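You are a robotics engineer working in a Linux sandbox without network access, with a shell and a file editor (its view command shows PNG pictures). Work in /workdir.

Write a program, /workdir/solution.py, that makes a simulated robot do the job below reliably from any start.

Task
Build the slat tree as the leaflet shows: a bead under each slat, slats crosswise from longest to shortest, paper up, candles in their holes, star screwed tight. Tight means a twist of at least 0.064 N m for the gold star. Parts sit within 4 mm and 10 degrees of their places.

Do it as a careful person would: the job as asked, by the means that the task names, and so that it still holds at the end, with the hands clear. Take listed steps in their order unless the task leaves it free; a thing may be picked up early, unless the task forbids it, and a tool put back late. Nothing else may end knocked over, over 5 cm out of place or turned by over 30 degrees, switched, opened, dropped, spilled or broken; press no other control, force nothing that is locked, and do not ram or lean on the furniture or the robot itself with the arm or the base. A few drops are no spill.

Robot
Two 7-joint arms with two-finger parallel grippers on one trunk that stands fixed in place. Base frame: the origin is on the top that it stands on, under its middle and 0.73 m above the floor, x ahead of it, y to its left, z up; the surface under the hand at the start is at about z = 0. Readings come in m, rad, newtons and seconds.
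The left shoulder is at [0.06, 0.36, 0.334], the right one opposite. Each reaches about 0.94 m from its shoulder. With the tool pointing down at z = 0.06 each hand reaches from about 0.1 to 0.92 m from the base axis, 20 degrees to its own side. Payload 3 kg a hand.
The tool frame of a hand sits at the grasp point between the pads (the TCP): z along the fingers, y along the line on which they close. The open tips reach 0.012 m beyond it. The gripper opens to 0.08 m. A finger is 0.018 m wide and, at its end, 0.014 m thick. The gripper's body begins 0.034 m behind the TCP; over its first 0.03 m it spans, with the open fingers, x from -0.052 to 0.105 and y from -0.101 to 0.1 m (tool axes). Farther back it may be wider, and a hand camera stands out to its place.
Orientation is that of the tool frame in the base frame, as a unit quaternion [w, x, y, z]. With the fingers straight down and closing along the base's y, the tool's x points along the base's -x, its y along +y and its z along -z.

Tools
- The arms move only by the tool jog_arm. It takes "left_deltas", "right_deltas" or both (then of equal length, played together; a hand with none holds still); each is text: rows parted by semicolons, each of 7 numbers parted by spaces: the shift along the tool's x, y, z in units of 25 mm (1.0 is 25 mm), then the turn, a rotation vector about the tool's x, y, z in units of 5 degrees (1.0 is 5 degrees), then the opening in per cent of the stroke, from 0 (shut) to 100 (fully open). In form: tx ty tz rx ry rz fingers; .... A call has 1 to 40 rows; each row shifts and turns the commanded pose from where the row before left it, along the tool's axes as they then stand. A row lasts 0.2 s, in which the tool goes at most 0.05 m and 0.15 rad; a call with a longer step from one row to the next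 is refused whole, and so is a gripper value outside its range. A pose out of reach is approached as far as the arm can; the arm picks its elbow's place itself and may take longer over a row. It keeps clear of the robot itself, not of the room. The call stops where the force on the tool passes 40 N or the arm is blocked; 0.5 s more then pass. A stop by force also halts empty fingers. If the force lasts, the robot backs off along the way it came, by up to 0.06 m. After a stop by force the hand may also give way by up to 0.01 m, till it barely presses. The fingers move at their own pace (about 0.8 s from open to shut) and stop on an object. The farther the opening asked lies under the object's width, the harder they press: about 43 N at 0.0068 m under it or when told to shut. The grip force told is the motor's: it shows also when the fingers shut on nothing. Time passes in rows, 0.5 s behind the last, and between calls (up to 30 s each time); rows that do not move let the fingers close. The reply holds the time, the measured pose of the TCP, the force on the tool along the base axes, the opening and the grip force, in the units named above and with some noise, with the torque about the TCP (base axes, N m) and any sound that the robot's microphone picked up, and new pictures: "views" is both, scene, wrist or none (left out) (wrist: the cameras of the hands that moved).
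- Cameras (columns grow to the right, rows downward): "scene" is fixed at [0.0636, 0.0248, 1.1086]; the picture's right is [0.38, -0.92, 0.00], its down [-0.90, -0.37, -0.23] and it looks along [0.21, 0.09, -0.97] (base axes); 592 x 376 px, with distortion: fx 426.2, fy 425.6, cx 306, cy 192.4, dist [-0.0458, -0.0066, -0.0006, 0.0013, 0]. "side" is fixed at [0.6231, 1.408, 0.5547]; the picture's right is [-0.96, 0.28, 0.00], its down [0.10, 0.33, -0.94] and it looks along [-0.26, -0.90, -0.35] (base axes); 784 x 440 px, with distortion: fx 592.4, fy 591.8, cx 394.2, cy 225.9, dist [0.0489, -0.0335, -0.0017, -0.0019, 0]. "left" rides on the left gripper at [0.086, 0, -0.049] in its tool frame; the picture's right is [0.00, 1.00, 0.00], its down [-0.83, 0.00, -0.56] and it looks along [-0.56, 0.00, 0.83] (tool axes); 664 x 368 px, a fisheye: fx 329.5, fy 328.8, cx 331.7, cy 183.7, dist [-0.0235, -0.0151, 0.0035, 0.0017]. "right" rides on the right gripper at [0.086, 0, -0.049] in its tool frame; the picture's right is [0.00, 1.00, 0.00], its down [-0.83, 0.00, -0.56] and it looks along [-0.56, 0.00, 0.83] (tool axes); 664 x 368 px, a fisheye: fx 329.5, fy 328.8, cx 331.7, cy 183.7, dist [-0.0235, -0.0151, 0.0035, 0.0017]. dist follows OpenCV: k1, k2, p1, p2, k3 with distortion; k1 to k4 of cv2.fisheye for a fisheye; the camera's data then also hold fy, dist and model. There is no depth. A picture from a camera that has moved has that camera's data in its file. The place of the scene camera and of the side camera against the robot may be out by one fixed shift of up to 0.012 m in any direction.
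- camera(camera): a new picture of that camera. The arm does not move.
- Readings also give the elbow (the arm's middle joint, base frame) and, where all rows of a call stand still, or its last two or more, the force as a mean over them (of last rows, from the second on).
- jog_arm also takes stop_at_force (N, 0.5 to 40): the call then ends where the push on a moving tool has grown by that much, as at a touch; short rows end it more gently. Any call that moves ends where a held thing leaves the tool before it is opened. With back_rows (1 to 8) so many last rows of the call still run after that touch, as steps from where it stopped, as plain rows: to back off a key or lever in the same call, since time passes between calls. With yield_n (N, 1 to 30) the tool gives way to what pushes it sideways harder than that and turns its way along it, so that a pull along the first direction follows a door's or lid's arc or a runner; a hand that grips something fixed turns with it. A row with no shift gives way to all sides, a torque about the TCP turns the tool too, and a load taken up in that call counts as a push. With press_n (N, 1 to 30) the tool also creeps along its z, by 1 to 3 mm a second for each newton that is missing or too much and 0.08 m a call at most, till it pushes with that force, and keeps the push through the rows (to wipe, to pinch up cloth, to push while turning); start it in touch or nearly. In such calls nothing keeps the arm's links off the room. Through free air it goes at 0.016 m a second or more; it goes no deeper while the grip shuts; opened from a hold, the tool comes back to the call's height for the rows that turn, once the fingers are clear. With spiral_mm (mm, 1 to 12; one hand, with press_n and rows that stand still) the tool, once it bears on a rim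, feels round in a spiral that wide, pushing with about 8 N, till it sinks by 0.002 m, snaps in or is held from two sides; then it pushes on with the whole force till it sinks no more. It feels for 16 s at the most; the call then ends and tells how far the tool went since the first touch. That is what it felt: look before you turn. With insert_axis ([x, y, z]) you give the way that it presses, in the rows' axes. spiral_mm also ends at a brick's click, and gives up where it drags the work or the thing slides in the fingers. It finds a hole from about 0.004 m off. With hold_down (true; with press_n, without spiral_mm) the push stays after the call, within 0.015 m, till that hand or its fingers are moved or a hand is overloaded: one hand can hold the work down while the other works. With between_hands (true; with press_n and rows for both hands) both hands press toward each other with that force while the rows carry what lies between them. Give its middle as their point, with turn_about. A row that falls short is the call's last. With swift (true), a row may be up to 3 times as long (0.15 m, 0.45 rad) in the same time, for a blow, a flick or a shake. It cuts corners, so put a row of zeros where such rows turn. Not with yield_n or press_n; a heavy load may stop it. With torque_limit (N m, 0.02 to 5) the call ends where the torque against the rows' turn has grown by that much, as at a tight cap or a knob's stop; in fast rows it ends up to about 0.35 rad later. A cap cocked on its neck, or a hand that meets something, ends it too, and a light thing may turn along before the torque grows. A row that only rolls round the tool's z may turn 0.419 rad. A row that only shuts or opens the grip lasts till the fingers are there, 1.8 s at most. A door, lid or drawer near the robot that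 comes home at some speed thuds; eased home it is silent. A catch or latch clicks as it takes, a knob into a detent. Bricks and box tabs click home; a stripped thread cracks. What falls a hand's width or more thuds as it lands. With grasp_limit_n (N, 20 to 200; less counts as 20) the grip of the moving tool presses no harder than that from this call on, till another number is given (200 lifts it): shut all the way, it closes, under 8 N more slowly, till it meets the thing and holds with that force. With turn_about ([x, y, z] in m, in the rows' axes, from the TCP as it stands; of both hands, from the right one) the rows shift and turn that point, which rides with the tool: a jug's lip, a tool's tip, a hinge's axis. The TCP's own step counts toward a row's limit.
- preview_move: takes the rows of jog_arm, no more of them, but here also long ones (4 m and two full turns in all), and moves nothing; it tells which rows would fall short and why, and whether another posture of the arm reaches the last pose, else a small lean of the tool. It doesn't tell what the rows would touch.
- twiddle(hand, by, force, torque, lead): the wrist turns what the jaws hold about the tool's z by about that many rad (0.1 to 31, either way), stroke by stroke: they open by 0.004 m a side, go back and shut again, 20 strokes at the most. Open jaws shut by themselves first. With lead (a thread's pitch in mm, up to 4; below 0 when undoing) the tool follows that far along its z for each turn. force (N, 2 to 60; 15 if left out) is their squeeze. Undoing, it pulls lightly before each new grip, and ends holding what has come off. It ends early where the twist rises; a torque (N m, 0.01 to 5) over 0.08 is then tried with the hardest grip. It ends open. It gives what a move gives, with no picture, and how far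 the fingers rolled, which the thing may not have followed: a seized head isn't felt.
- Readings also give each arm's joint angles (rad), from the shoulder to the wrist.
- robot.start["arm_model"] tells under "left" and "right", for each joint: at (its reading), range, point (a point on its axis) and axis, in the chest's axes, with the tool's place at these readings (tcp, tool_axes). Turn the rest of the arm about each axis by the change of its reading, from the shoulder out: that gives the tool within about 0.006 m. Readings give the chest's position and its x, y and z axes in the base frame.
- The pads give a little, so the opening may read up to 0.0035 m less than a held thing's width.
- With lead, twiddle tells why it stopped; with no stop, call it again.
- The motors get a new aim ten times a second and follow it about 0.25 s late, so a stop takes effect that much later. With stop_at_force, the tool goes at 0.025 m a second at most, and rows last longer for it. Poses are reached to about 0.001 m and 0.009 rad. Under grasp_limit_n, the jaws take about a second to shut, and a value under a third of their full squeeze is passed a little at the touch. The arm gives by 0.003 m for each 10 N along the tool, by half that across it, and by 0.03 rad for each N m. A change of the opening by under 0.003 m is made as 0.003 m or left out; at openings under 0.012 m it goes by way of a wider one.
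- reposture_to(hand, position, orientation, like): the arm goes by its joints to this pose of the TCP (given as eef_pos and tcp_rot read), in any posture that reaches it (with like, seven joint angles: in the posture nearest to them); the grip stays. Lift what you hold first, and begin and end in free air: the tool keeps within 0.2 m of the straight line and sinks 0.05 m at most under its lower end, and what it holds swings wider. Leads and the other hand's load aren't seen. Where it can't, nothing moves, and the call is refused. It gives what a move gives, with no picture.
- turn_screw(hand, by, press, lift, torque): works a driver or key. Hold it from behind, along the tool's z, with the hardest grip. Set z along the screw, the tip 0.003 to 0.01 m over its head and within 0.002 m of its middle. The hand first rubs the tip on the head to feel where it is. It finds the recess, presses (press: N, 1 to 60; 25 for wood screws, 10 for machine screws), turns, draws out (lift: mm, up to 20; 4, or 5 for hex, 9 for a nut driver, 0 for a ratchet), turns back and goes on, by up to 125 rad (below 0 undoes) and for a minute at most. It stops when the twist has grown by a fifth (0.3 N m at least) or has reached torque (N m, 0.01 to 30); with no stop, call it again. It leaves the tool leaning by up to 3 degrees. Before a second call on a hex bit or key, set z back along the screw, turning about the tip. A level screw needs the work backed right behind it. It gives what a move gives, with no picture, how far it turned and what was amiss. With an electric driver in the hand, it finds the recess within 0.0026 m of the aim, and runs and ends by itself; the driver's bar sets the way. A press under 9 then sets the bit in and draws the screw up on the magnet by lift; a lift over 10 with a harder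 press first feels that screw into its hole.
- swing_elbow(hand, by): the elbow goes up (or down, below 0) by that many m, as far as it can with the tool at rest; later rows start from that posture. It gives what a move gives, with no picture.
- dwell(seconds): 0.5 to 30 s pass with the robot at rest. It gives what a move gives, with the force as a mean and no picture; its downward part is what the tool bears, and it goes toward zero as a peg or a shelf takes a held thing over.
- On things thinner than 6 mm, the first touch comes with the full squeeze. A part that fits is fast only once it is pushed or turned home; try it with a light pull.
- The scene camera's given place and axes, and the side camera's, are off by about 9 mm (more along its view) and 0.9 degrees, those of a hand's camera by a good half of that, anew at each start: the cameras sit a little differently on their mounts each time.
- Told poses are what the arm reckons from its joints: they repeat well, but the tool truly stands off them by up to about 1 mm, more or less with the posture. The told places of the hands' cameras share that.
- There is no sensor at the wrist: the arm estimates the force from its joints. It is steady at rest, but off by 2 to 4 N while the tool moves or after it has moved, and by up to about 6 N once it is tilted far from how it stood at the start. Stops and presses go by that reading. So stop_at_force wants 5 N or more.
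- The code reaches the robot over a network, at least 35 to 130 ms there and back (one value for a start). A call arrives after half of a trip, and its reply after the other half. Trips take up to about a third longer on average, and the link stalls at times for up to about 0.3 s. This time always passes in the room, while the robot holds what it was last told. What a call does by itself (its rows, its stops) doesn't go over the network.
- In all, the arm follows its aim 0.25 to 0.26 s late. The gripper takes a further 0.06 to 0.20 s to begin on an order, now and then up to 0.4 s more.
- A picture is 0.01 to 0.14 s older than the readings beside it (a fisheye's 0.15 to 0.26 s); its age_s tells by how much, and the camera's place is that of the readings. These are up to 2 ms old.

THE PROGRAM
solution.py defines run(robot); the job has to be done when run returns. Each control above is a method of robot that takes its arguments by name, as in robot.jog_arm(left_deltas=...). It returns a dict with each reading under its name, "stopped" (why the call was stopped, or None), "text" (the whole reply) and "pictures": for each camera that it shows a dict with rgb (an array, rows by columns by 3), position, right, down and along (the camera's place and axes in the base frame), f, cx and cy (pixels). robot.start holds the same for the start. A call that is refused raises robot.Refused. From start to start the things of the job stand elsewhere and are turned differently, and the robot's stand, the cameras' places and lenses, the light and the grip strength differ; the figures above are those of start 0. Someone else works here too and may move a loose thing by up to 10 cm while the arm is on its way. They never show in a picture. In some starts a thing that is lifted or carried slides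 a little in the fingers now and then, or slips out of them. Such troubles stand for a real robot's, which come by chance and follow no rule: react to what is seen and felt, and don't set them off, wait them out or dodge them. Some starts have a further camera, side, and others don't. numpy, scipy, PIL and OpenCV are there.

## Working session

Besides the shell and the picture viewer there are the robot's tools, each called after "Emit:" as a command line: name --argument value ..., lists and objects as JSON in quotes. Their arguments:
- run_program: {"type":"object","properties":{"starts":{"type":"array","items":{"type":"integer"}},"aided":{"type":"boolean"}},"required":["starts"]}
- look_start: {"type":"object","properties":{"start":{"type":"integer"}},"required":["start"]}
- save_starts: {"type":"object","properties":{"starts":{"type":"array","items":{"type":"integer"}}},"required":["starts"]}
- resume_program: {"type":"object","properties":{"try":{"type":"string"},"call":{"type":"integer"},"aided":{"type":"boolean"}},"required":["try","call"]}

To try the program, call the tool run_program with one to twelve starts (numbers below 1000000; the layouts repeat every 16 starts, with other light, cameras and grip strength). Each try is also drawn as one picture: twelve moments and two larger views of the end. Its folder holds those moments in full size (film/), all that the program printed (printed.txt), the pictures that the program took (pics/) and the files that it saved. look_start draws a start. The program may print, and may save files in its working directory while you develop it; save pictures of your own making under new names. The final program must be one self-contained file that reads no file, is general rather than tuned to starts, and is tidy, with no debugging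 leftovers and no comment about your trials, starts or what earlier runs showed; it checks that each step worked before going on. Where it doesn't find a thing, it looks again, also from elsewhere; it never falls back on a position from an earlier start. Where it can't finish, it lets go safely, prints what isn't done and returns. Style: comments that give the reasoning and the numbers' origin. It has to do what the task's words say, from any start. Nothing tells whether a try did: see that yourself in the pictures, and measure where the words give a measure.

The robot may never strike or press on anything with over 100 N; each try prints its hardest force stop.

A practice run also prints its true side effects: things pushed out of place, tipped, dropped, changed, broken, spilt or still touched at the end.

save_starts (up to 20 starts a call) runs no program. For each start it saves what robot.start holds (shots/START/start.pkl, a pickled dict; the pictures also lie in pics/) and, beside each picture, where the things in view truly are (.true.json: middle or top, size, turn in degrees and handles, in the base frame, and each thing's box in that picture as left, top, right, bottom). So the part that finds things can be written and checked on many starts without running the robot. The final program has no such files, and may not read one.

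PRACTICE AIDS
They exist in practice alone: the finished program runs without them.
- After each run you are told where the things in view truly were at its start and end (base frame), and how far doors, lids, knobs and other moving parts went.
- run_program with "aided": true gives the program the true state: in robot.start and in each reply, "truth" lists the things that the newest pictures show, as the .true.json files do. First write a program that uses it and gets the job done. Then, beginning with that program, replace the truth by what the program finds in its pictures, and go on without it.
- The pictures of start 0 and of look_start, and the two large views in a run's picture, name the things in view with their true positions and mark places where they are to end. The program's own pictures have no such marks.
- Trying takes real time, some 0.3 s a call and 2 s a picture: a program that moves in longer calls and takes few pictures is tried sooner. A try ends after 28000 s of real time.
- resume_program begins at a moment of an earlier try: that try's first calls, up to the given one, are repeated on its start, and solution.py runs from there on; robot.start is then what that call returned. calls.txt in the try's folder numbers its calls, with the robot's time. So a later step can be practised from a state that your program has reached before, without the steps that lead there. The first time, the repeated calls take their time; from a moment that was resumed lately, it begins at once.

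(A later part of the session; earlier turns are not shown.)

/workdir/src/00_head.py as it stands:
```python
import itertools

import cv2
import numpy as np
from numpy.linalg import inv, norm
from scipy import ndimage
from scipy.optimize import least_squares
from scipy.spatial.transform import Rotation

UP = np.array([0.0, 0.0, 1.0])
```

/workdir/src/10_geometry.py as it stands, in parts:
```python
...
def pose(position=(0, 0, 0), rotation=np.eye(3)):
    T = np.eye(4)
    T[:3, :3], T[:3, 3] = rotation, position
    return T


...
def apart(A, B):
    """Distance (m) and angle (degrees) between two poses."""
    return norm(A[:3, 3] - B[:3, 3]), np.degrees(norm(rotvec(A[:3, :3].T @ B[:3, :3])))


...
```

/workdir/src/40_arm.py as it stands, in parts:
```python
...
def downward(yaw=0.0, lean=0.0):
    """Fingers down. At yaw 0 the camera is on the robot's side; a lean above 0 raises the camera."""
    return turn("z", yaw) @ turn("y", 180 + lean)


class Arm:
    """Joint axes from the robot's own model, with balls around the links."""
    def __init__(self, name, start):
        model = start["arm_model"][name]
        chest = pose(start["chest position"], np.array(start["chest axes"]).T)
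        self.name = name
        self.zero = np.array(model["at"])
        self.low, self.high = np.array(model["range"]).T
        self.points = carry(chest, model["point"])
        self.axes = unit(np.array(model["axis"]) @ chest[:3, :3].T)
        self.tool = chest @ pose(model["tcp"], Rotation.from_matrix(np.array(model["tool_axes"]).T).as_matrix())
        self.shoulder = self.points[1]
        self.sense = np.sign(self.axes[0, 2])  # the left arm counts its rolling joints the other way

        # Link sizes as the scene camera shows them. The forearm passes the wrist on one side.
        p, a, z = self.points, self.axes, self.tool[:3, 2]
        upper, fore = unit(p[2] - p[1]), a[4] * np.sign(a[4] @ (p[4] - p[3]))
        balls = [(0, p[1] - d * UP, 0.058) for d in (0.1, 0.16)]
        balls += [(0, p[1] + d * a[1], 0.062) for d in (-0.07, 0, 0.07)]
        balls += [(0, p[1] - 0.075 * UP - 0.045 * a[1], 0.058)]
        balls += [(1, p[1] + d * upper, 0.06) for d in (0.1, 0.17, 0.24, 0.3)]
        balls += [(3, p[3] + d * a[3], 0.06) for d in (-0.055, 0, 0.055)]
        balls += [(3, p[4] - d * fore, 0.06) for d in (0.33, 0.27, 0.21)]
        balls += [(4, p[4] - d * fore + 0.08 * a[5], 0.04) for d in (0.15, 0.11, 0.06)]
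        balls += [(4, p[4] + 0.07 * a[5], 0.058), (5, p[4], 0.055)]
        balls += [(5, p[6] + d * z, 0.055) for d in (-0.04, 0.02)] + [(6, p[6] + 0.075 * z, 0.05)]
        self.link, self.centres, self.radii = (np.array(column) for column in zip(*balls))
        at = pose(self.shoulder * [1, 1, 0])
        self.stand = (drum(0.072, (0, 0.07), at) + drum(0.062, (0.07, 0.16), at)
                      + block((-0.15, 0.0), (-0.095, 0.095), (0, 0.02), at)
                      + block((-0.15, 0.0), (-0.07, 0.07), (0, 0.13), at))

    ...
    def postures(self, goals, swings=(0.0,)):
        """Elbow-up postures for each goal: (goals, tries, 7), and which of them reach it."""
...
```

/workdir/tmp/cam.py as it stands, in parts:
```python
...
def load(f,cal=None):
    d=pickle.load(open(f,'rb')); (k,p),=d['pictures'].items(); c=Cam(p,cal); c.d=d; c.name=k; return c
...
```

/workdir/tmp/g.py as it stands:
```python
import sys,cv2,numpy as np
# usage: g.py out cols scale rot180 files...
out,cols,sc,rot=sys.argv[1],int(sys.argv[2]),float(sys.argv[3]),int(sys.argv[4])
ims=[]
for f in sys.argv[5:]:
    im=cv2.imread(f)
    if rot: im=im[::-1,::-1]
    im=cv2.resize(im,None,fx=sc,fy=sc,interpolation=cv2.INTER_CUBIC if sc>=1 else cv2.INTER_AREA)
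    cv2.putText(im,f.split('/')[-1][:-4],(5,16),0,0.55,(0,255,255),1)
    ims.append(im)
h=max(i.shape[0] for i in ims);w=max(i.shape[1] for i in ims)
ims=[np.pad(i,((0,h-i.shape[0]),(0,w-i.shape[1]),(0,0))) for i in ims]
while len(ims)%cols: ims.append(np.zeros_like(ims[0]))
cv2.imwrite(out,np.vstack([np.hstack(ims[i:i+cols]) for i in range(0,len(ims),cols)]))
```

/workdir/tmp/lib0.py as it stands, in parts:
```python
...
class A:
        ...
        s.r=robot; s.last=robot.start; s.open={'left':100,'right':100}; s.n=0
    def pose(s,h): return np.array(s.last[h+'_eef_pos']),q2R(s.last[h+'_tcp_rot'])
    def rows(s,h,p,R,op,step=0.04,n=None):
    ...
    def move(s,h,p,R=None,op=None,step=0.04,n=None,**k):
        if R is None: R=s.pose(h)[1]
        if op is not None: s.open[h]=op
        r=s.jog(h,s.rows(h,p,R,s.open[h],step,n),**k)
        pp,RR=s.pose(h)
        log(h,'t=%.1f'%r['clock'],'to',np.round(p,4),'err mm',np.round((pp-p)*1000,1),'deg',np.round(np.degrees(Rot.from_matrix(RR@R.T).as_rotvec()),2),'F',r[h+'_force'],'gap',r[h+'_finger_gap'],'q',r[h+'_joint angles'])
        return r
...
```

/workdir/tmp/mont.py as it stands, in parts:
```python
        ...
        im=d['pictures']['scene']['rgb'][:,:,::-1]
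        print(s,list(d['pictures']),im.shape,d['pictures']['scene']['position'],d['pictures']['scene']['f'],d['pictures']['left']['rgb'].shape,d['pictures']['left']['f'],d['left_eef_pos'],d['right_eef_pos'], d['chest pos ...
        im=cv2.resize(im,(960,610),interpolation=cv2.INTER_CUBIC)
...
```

View /workdir/tmp/a.png

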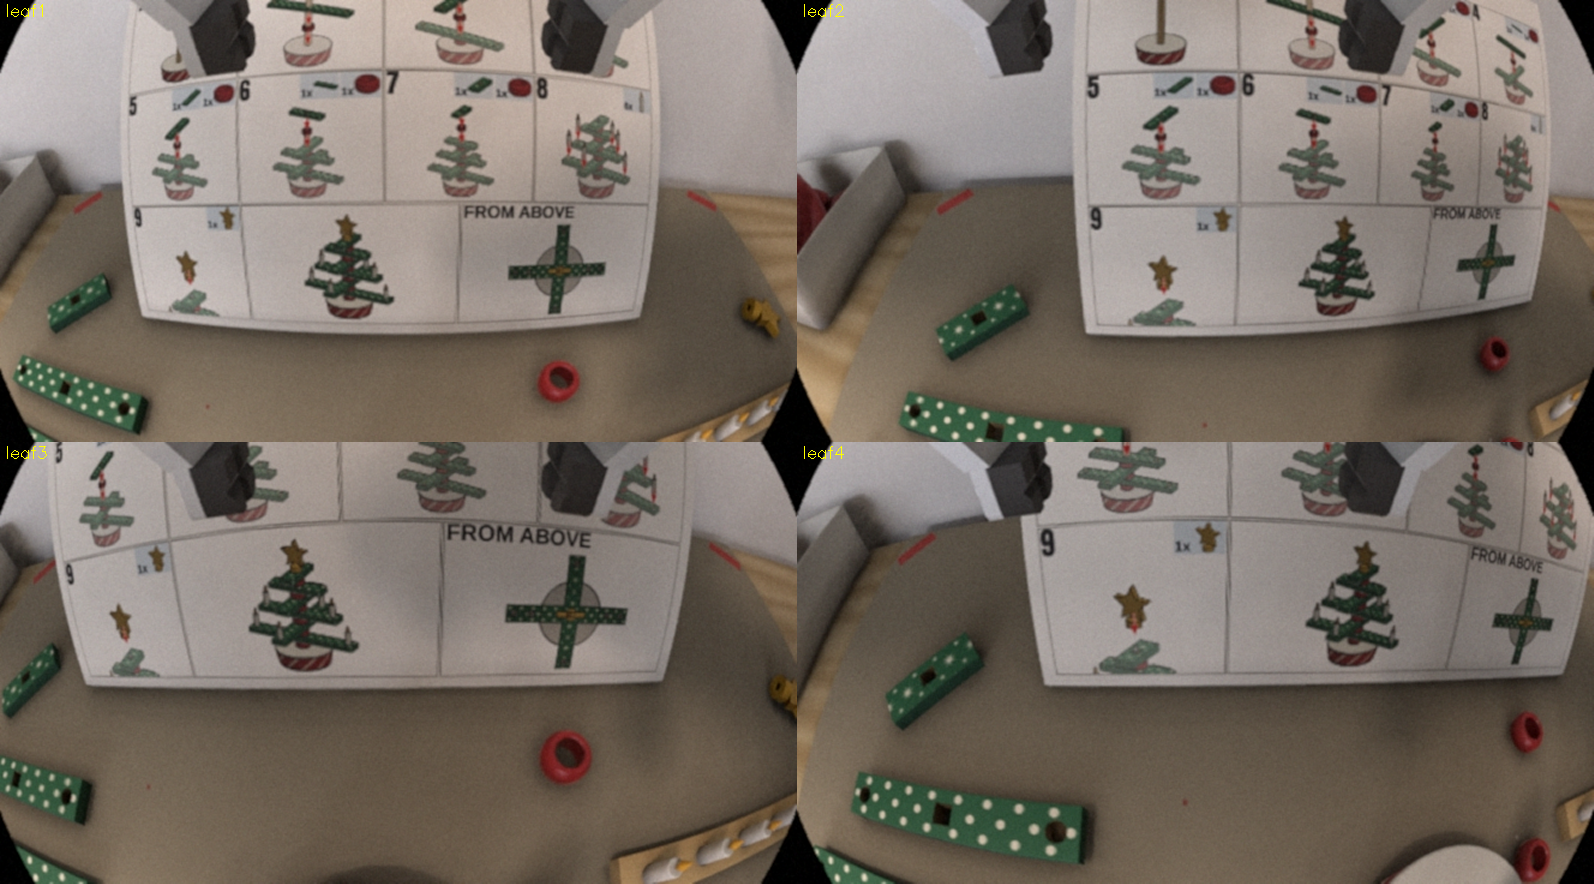

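View /workdir/tmp/b.png

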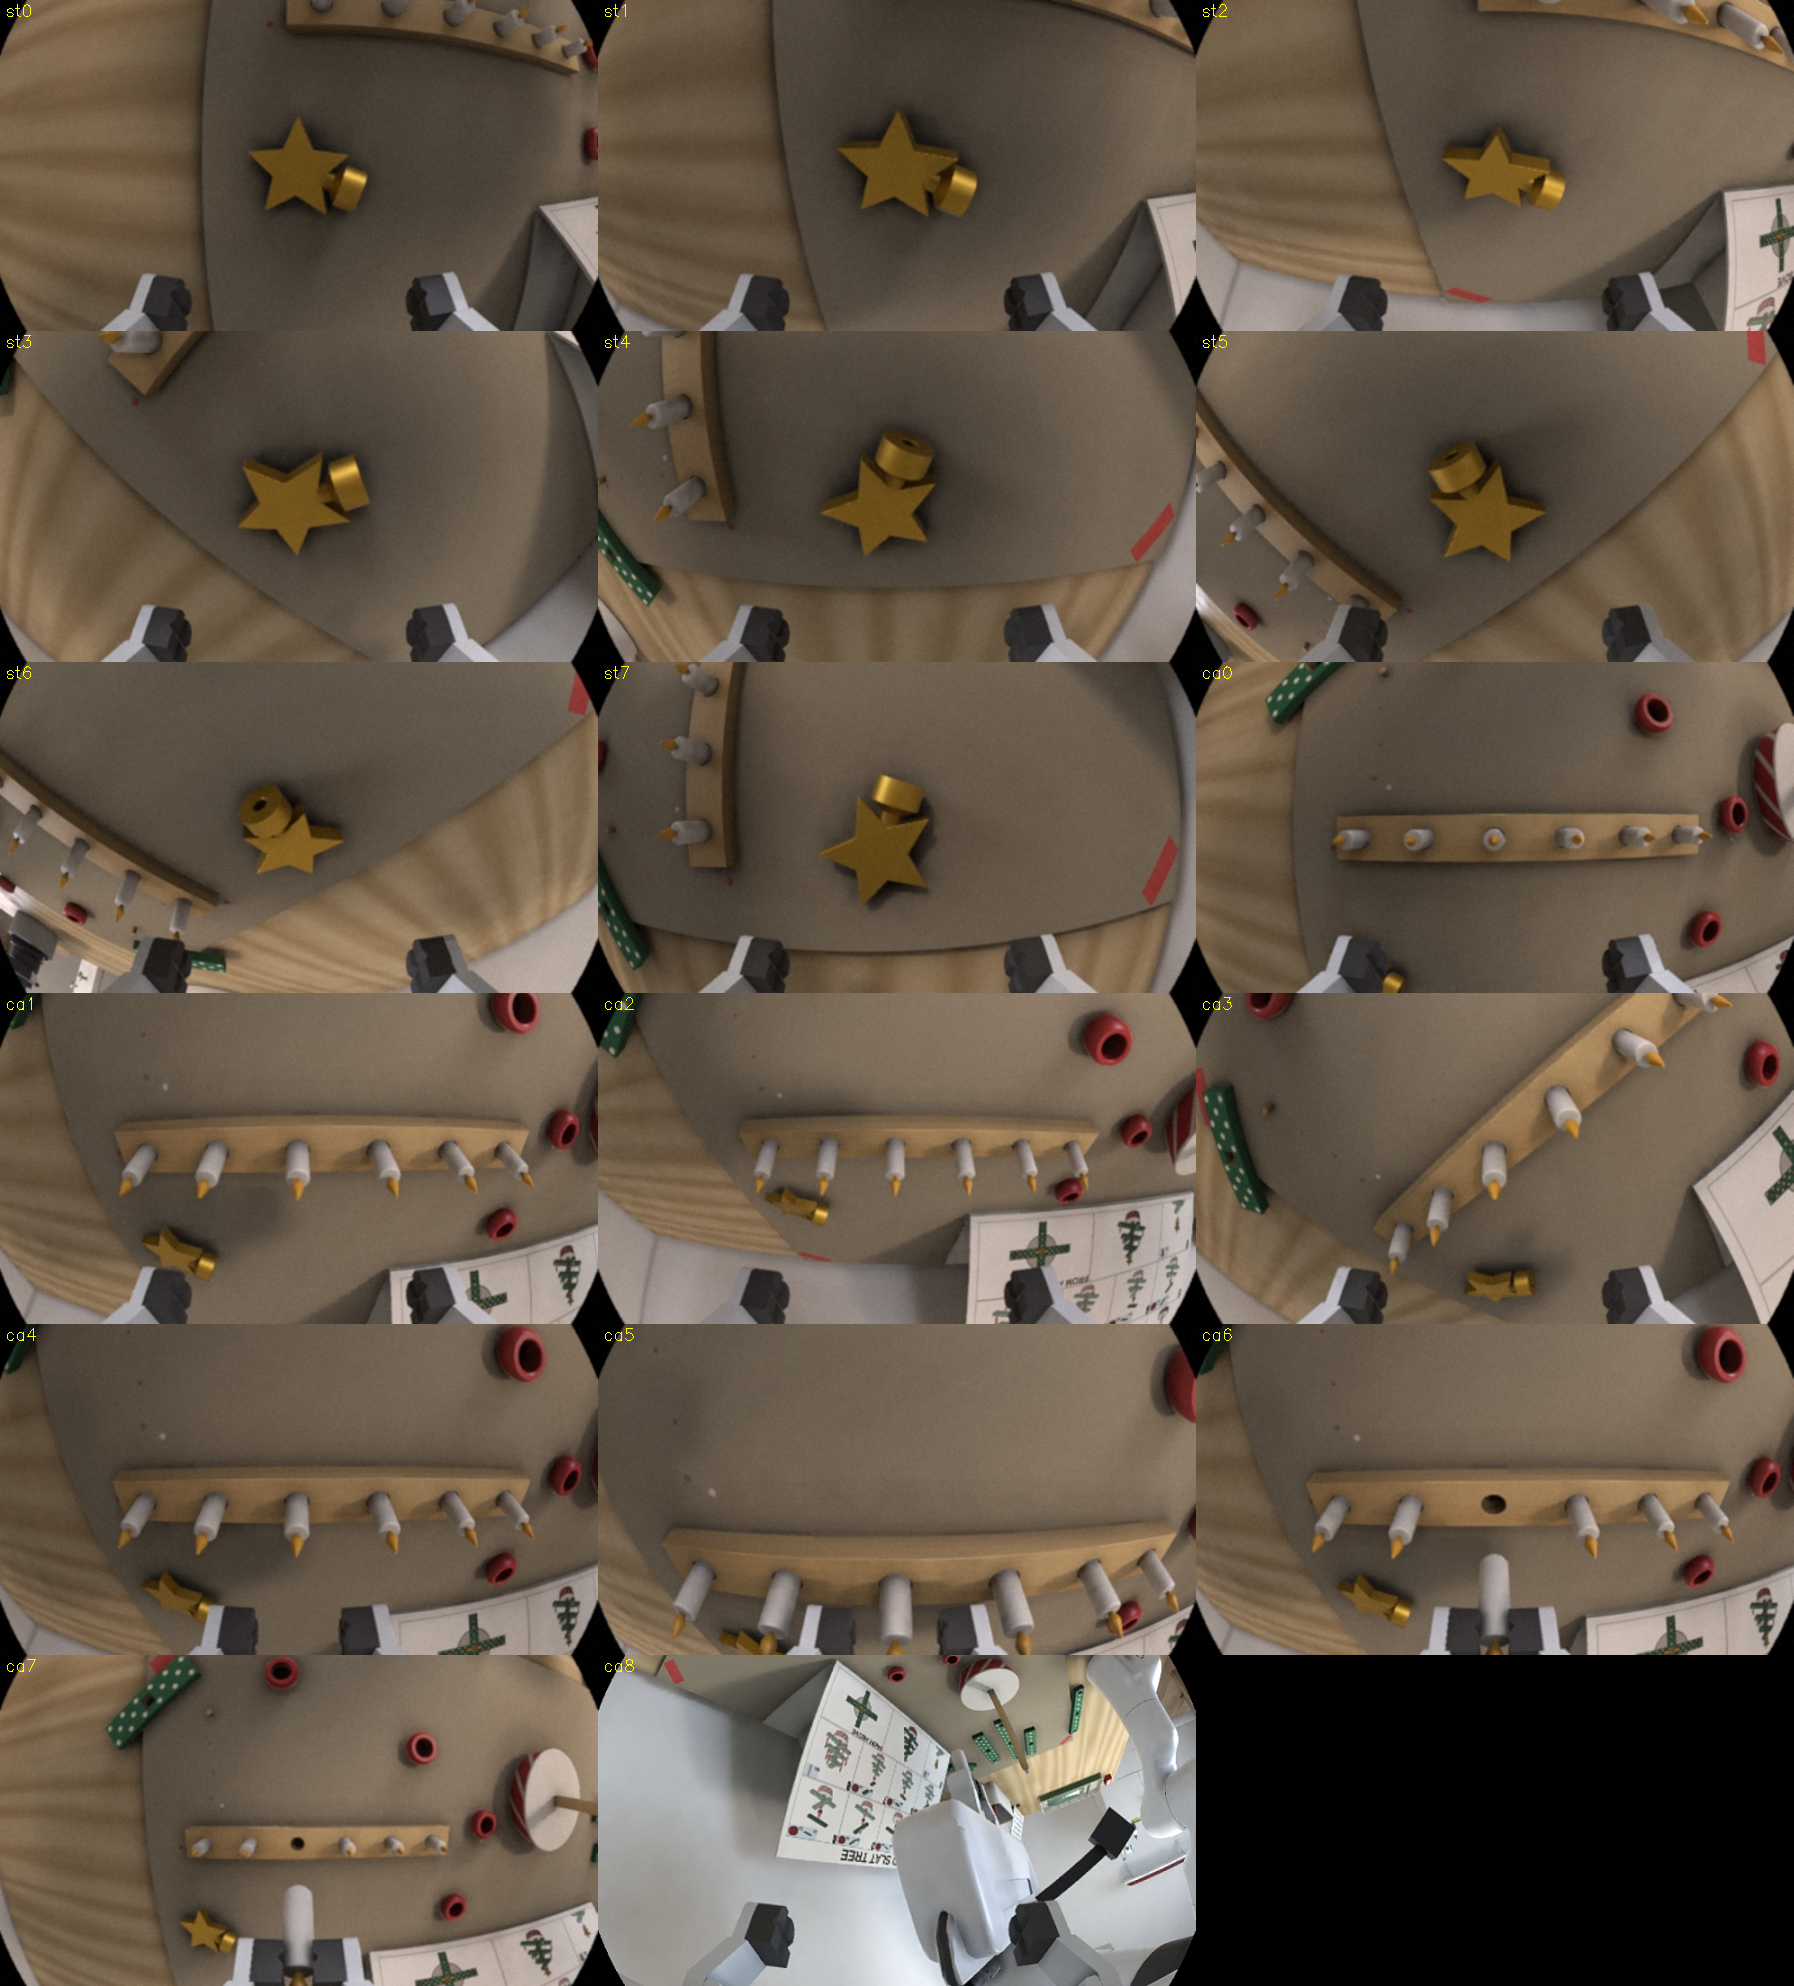

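```bash
cd /workdir && python3 - <<'E'
s=open('src/40_arm.py').read()
s=s.replace("0.045 * a[1], 0.058)]","0.045 * self.sense * a[1], 0.058)]").replace("fore + 0.08 * a[5], 0.04)","fore + 0.08 * self.sense * a[5], 0.04)").replace("p[4] + 0.07 * a[5], 0.058)","p[4] + 0.07 * self.sense * a[5], 0.058)")
open('src/40_arm.py','w').write(s)
E
cat src/00_head.py src/10_geometry.py src/40_arm.py > tmp/base.py
python3 - <<'E'
import sys,pickle; sys.path.insert(0,'/workdir/tmp')
from base import *
st=pickle.load(open('/workdir/shots/0/start.pkl','rb'))
np.set_printoptions(precision=3,suppress=True,linewidth=150)
for n in ('left','right'):
    a=Arm(n,st); print(n,a.sense,a.zero); print(np.c_[a.points,a.axes,a.low,a.high]); print(a.centres[[5,16,19]])
print([k for k in st])
E
cat > solution.py <<'E'
E
cat tmp/base.py > solution.py; cat >> solution.py <<'E'

import pickle,time
def log(*a): print(*a,file=open('log.txt','a'))
def run(robot):
    np.set_printoptions(precision=3,suppress=True,linewidth=200)
    arms={n:Arm(n,robot.start) for n in ('left','right')}
    st=robot.start
    def rp(h,p,yaw,lean,sw=0.0):
        nonlocal st
        T=pose(p)@downward(yaw,lean)
        q,ok=arms[h].postures(T[None],(sw,)); q=q[0,0]
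        x,y,z,w=Rotation.from_matrix(T[:3,:3]).as_quat()
        q0=np.array(st[h+'_joint angles']); t0=st['clock']; w0=time.time()
        try:
            r=robot.reposture_to(hand=h,position=[float(v) for v in p],orientation=[w,x,y,z],like=[float(v) for v in q])
        except robot.Refused as e:
            log(h,p,yaw,lean,ok,'REFUSED',e); return
        st=r; w,x,y,z=r[h+'_tcp_rot']; M=pose(r[h+'_eef_pos'],Rotation.from_quat([x,y,z,w]).as_matrix())
        log(h,p,yaw,lean,ok[0,0],'dt %.2f real %.1f'%(r['clock']-t0,time.time()-w0),'dq',q-q0,'qerr',np.array(r[h+'_joint angles'])-q,'err',(M[:3,3]-T[:3,3])*1000,'%.2f'%apart(M,T)[1],r['stopped'])
        return r
    r=rp('right',[.35,-.3,.36],0,0); log(r['text'])
    rp('left',[.40,.36,.34],0,0)
    rp('left',[.40,.36,.34],-90,0)
    rp('left',[.40,.36,.34],90,0)
    rp('left',[.40,.36,.34],-180,0)
    rp('left',[.40,.36,.34],0,0,0.6)
    rp('left',[.40,.36,.34],0,0,-0.6)
    rp('left',[.15,.75,.35],70,0)
    rp('left',[.374,.5,.09],90,0)
    rp('left',[.322,.55,.07],90,0)
    rp('left',[.22,.52,.08],90,20)
    rp('left',[.35,.45,.30],0,0)
    rp('left',[.36,.23,.28],0,0)
    rp('left',[.361,.23,.28],0,0)
    rp('left',[.365,.23,.28],0,0)
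    rp('left',[.30,-.05,.30],-60,0)
    rp('left',[.25,-.07,.08],-60,0)
    rp('left',[.30,-.05,.30],-60,0)
    rp('left',[.15,.75,.35],70,0)
    rp('right',[.36,.23,.28],90,0)
    rp('right',[.36,.23,.28],180,30)
    rp('right',[.35,-.3,.36],0,0)
    for i in range(3):
        r=robot.jog_arm(right_deltas='0 0 0.16 0 0 0 100',views='none'); log(r['right_eef_pos'],r['right_joint angles'])
E
```

```text
left -1.0 [ 0.011 -0.019 -0.007  2.128 -0.     1.032  0.003]
[[ 0.06   0.36   0.334  0.     0.    -1.    -2.862  2.862]
 [ 0.06   0.36   0.334  0.011  1.     0.    -1.728  1.728]
 [ 0.054  0.36   0.65   0.019 -0.    -1.    -2.862  2.862]
 [ 0.136  0.36   0.651  0.004  1.    -0.     0.105  3.037]
 [ 0.508  0.358  0.525 -0.859  0.003  0.513 -2.862  2.862]
 [ 0.508  0.358  0.525  0.004  1.     0.    -0.576  3.124]
 [ 0.597  0.358  0.418 -0.    -0.     1.    -3.648  2.077]]
[[0.06  0.405 0.259]
 [0.379 0.279 0.602]
 [0.508 0.288 0.525]]
right 1.0 [ 0.164  0.144  0.086  1.847 -0.013  1.152  0.254]
[[ 0.06  -0.36   0.334  0.     0.     1.    -2.862  2.862]
 [ 0.06  -0.36   0.334 -0.163  0.987  0.    -1.728  1.728]
 [ 0.105 -0.353  0.647  0.142  0.024  0.99  -2.862  2.862]
 [ 0.184 -0.332  0.635 -0.246  0.969  0.012  0.105  3.037]
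 [ 0.556 -0.237  0.554  0.884  0.23  -0.407 -2.862  2.862]
 [ 0.556 -0.237  0.554 -0.251  0.968  0.    -0.576  3.124]
 [ 0.641 -0.215  0.447 -0.001  0.    -1.    -3.648  2.077]]
[[ 0.067 -0.404  0.259]
 [ 0.403 -0.194  0.615]
 [ 0.539 -0.169  0.554]]
['stopped', 'text', 'clock', 'left_eef_pos', 'left_tcp_rot', 'left_force', 'left_wrist_torque', 'left_finger_gap', 'left_gripper_force', 'left_joint angles', 'left_elbow', 'right_eef_pos', 'right_tcp_rot', 'right_force', 'right_wrist_torque', 'right_finger_gap', 'right_gripper_force', 'right_joint angles', 'right_elbow', 'chest position', 'chest axes', 'pictures', 'arm_model']
```

Emit:
run_program --starts '[0]'

```text
start 0: the program ran to its end; ended at 62 s after 25 calls; force stops 0; side effects: none; picture: runs/007_start0/film.png
truly, at the start (base frame, m): red spacer bead middle [0.317, 0.059, 0.017], turned -56.0 degrees; longest tree slat middle [0.374, 0.5, 0.015], turned -90.0 degrees; red spacer bead middle [0.173, 0.044, 0.012], turned 54.0 degrees; extra long tree slat middle [0.173, 0.491, 0.013], turned 82.0 degrees; red spacer bead middle [0.389, 0.136, 0.017], turned 84.0 degrees; long tree slat middle [0.439, 0.49, 0.015], turned -90.0 degrees; red spacer bead middle [0.175, 0.149, 0.013], turned -88.0 degrees; medium tree slat middle [0.322, 0.551, 0.015], turned -97.0 degrees; red spacer bead middle [0.25, -0.069, 0.017], turned -70.0 degrees; short tree slat middle [0.265, -0.199, 0.015], turned 127.0 degrees; red spacer bead middle [0.48, 0.111, 0.017], turned -25.0 degrees; shortest tree slat middle [0.53, 0.531, 0.015], turned 132.0 degrees; wooden peg candle middle [0.404, 0.07, 0.034], turned -90.0 degrees; wooden peg candle middle [0.404, 0.028, 0.034], turned -90.0 degrees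; wooden peg candle middle [0.404, -0.014, 0.034], turned -90.0 degrees; wooden peg candle middle [0.404, -0.056, 0.034], turned -90.0 degrees
truly, at the end (base frame, m): red spacer bead middle [0.317, 0.059, 0.017], turned -56.0 degrees; longest tree slat middle [0.374, 0.5, 0.015], turned -90.0 degrees; red spacer bead middle [0.173, 0.044, 0.012], turned 54.0 degrees; extra long tree slat middle [0.173, 0.491, 0.013], turned 82.0 degrees; red spacer bead middle [0.389, 0.136, 0.017], turned 84.0 degrees; long tree slat middle [0.439, 0.49, 0.015], turned -90.0 degrees; red spacer bead middle [0.175, 0.149, 0.013], turned -88.0 degrees; medium tree slat middle [0.322, 0.551, 0.015], turned -97.0 degrees; red spacer bead middle [0.25, -0.069, 0.017], turned -70.0 degrees; short tree slat middle [0.265, -0.199, 0.015], turned 127.0 degrees; red spacer bead middle [0.48, 0.111, 0.017], turned -25.0 degrees; shortest tree slat middle [0.53, 0.531, 0.015], turned 132.0 degrees; wooden peg candle middle [0.404, 0.07, 0.034], turned -90.0 degrees; wooden peg candle middle [0.404, 0.028, 0.034], turned -90.0 degrees; wooden peg candle middle [0.404, -0.014, 0.034], turned -90.0 degrees; wooden peg candle middle [0.404, -0.056, 0.034], turned -90.0 degrees
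```

```bash
cd /workdir && cat runs/007_start0/log.txt
```

```text
right [0.35, -0.3, 0.36] 0 0 True dt 2.40 real 1.4 dq [ 0.04  -0.995 -0.086  0.881  0.014  0.111 -0.051] qerr [-0.016 -0.     0.014  0.002  0.01   0.001 -0.005] err [-0.3  0.1 -0.3] 0.26 None
clock: 2.4
left_eef_pos: [0.5965, 0.3579, 0.3185]
left_tcp_rot: [0.0, 0.0, 1.0, 0.0]
left_force: [0.0, -0.1, 0.2]
left_wrist_torque: [-0.03, 0.0, -0.01]
left_finger_gap: 0.0801
left_gripper_force: 0.0
left_joint angles: [0.01, -0.019, -0.007, 2.128, 0.0, 1.031, 0.003]
left_elbow: [0.1361, 0.36, 0.6521]
right_eef_pos: [0.3497, -0.2999, 0.3597]
right_tcp_rot: [0.0, 0.002, 1.0, -0.001]
right_force: [0.4, -0.5, 1.3]
right_wrist_torque: [-0.02, -0.15, 0.04]
right_finger_gap: 0.0801
right_gripper_force: 0.0
right_joint angles: [0.188, -0.85, 0.014, 2.73, 0.01, 1.264, 0.199]
right_elbow: [-0.12, -0.3929, 0.604]
chest position: [0.0, 0.0, 0.3339]
chest axes: [[1.0, -0.0001, 0.0], [0.0001, 1.0, 0.0], [0.0, 0.0, 1.0]]
left [0.4, 0.36, 0.34] 0 0 True dt 1.80 real 1.1 dq [-0.01  -0.65   0.007  0.544 -0.     0.107 -0.003] qerr [ 0.007 -0.003 -0.005  0.004 -0.005 -0.004  0.005] err [-0.7 -0.1 -0.5] 0.23 None
left [0.4, 0.36, 0.34] -90 0 True dt 2.90 real 1.6 dq [-0.007  0.003  0.005 -0.004  0.005  0.004 -1.576] qerr [-0.016  0.001  0.016 -0.     0.009  0.003 -0.005] err [-0.5  0.  -0.3] 0.30 None
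left [0.4, 0.36, 0.34] 90 0 True dt 5.00 real 3.0 dq [ 0.016 -0.001 -0.016 -0.    -0.009 -0.003  3.147] qerr [-0.026 -0.003  0.024  0.004  0.016 -0.004 -0.012] err [-0.2 -0.1 -0.6] 0.23 None
left [0.4, 0.36, 0.34] -180 0 True dt 7.10 real 3.7 dq [ 0.026  0.003 -0.024 -0.004 -0.016  0.004 -4.701] qerr [ 0.049 -0.001 -0.044  0.002 -0.031 -0.002  0.03 ] err [ 0.1 -0.2 -0.4] 0.16 None
left [0.4, 0.36, 0.34] 0 0 True dt 4.80 real 2.6 dq [-0.258 -0.011  0.234 -0.004  0.161  0.01   2.997] qerr [-0.007 -0.     0.007 -0.     0.006  0.001 -0.   ] err [0.3 0.  0.2] 0.23 None
left [0.4, 0.36, 0.34] 0 0 True dt 1.50 real 0.8 dq [ 0.425  0.    -0.386  0.    -0.266 -0.001  0.23 ] qerr [-0.008 -0.     0.006  0.002  0.003 -0.001 -0.003] err [ 0.   0.3 -0.3] 0.11 None
left [0.15, 0.75, 0.35] 70 0 True dt 3.20 real 2.0 dq [-1.545  0.214  0.183 -0.175  0.127 -0.034 -0.234] qerr [ 0.035  0.001 -0.031 -0.001 -0.016  0.003  0.016] err [-0.3  0.  -0.4] 0.26 None
left [0.374, 0.5, 0.09] 90 0 True dt 2.40 real 1.3 dq [ 0.89   0.468  0.031  0.4    0.016 -0.871  1.257] qerr [-0.08  -0.     0.079  0.003 -0.005 -0.007  0.004] err [-0.5 -0.2 -0.4] 0.26 None
left [0.322, 0.55, 0.07] 90 0 True dt 1.20 real 0.8 dq [-0.129  0.051 -0.079  0.046  0.005 -0.092 -0.212] qerr [ 0.017 -0.001 -0.014  0.005  0.023 -0.008 -0.02 ] err [-0.8  0.3 -0.1] 0.33 None
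left [0.22, 0.52, 0.08] 90 20 False dt 2.50 real 1.3 dq [-0.232 -0.202  0.01   0.067  0.43   0.407 -0.624] qerr [-0.838 -0.063  0.943  0.015  0.303  0.094 -0.206] err [0. 0. 0.] 0.18 None
left [0.35, 0.45, 0.3] 0 0 True dt 3.00 real 1.6 dq [ 1.38  -0.558 -0.939 -0.192 -0.756  0.435 -0.394] qerr [ 0.01   0.    -0.012 -0.    -0.007 -0.002  0.006] err [ 0.1  0.7 -0.1] 0.28 None
left [0.36, 0.23, 0.28] 0 0 True dt 1.90 real 1.2 dq [ 0.7    0.125  0.012 -0.023  0.007 -0.1    0.704] qerr [-0.016  0.     0.019  0.002  0.012 -0.001 -0.004] err [ 0.  -0.5  0. ] 0.26 None
left [0.361, 0.23, 0.28] 0 0 True dt 0.80 real 0.4 dq [ 0.015  0.003 -0.019 -0.004 -0.012 -0.     0.003] qerr [-0.017 -0.001  0.016  0.002  0.012 -0.002 -0.008] err [0.4 0.2 0.1] 0.28 None
left [0.365, 0.23, 0.28] 0 0 True dt 0.80 real 0.4 dq [ 0.012  0.016 -0.016 -0.012 -0.012 -0.003  0.003] qerr [-0.014  0.     0.014  0.001  0.01  -0.002 -0.007] err [0.4 0.  0. ] 0.28 None
left [0.3, -0.05, 0.3] -60 0 True dt 1.90 real 1.0 dq [ 0.652  0.45  -0.014 -0.446 -0.01  -0.002 -0.402] qerr [-0.043  0.     0.042  0.     0.012 -0.    -0.008] err [-0.1 -0.2  0.3] 0.27 None
left [0.25, -0.07, 0.08] -60 0 True dt 1.60 real 1.0 dq [ 0.157  0.457 -0.042  0.133 -0.012 -0.59   0.122] qerr [-0.028  0.004  0.024 -0.002 -0.014  0.002  0.007] err [ 0.  -0.3 -0.9] 0.11 None
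left [0.3, -0.05, 0.3] -60 0 True dt 1.60 real 0.9 dq [-0.086 -0.461 -0.024 -0.131  0.014  0.588 -0.121] qerr [-0.018 -0.002  0.016  0.001  0.007 -0.    -0.006] err [ 0.4  0.4 -0.2] 0.11 None
left [0.15, 0.75, 0.35] 70 0 True dt 4.50 real 2.8 dq [-2.367 -0.287 -0.016  0.136 -0.007  0.151 -0.11 ] qerr [ 0.042 -0.001 -0.04   0.001 -0.016  0.001  0.01 ] err [-0.3  0.1 -0.1] 0.20 None
right [0.36, 0.23, 0.28] 90 0 True dt 3.00 real 2.1 dq [ 0.912  1.237 -0.014 -1.056 -0.01  -0.183 -0.669] qerr [ 0.001  0.002 -0.     0.    -0.    -0.002  0.001] err [-0.2  0.5 -0.2] 0.18 None
right [0.36, 0.23, 0.28] 180 30 True dt 2.20 real 1.4 dq [ 0.168 -0.076 -0.082  0.187 -0.621 -0.215 -1.093] qerr [-0.046 -0.003  0.047  0.002 -0.016  0.002  0.007] err [ 0.4 -0.4  0. ] 0.19 None
right [0.35, -0.3, 0.36] 0 0 True dt 3.10 real 2.3 dq [-1.019 -1.162  0.035  0.867  0.637  0.397  1.759] qerr [-0.003 -0.002  0.003  0.002  0.002 -0.003 -0.   ] err [-0.4 -0.1  0. ] 0.26 None
[0.3499, -0.3001, 0.3564] [0.201, -0.85, 0.003, 2.738, 0.002, 1.251, 0.202]
[0.3498, -0.3001, 0.3521] [0.201, -0.848, 0.003, 2.747, 0.002, 1.241, 0.202]
[0.3498, -0.3001, 0.3475] [0.201, -0.846, 0.003, 2.759, 0.002, 1.227, 0.202]
```

```bash
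cd /workdir; python3 tmp/g.py tmp/a.png 3 0.9 0 runs/005_start0/{b0,b1,b2,b3,s0,s1,s2,s5}.png runs/004_start0/{cl00,cl05,rod0,rod3,rod5,rod7}.png runs/002_start0/slat0.png
```

```text
(no output)
```

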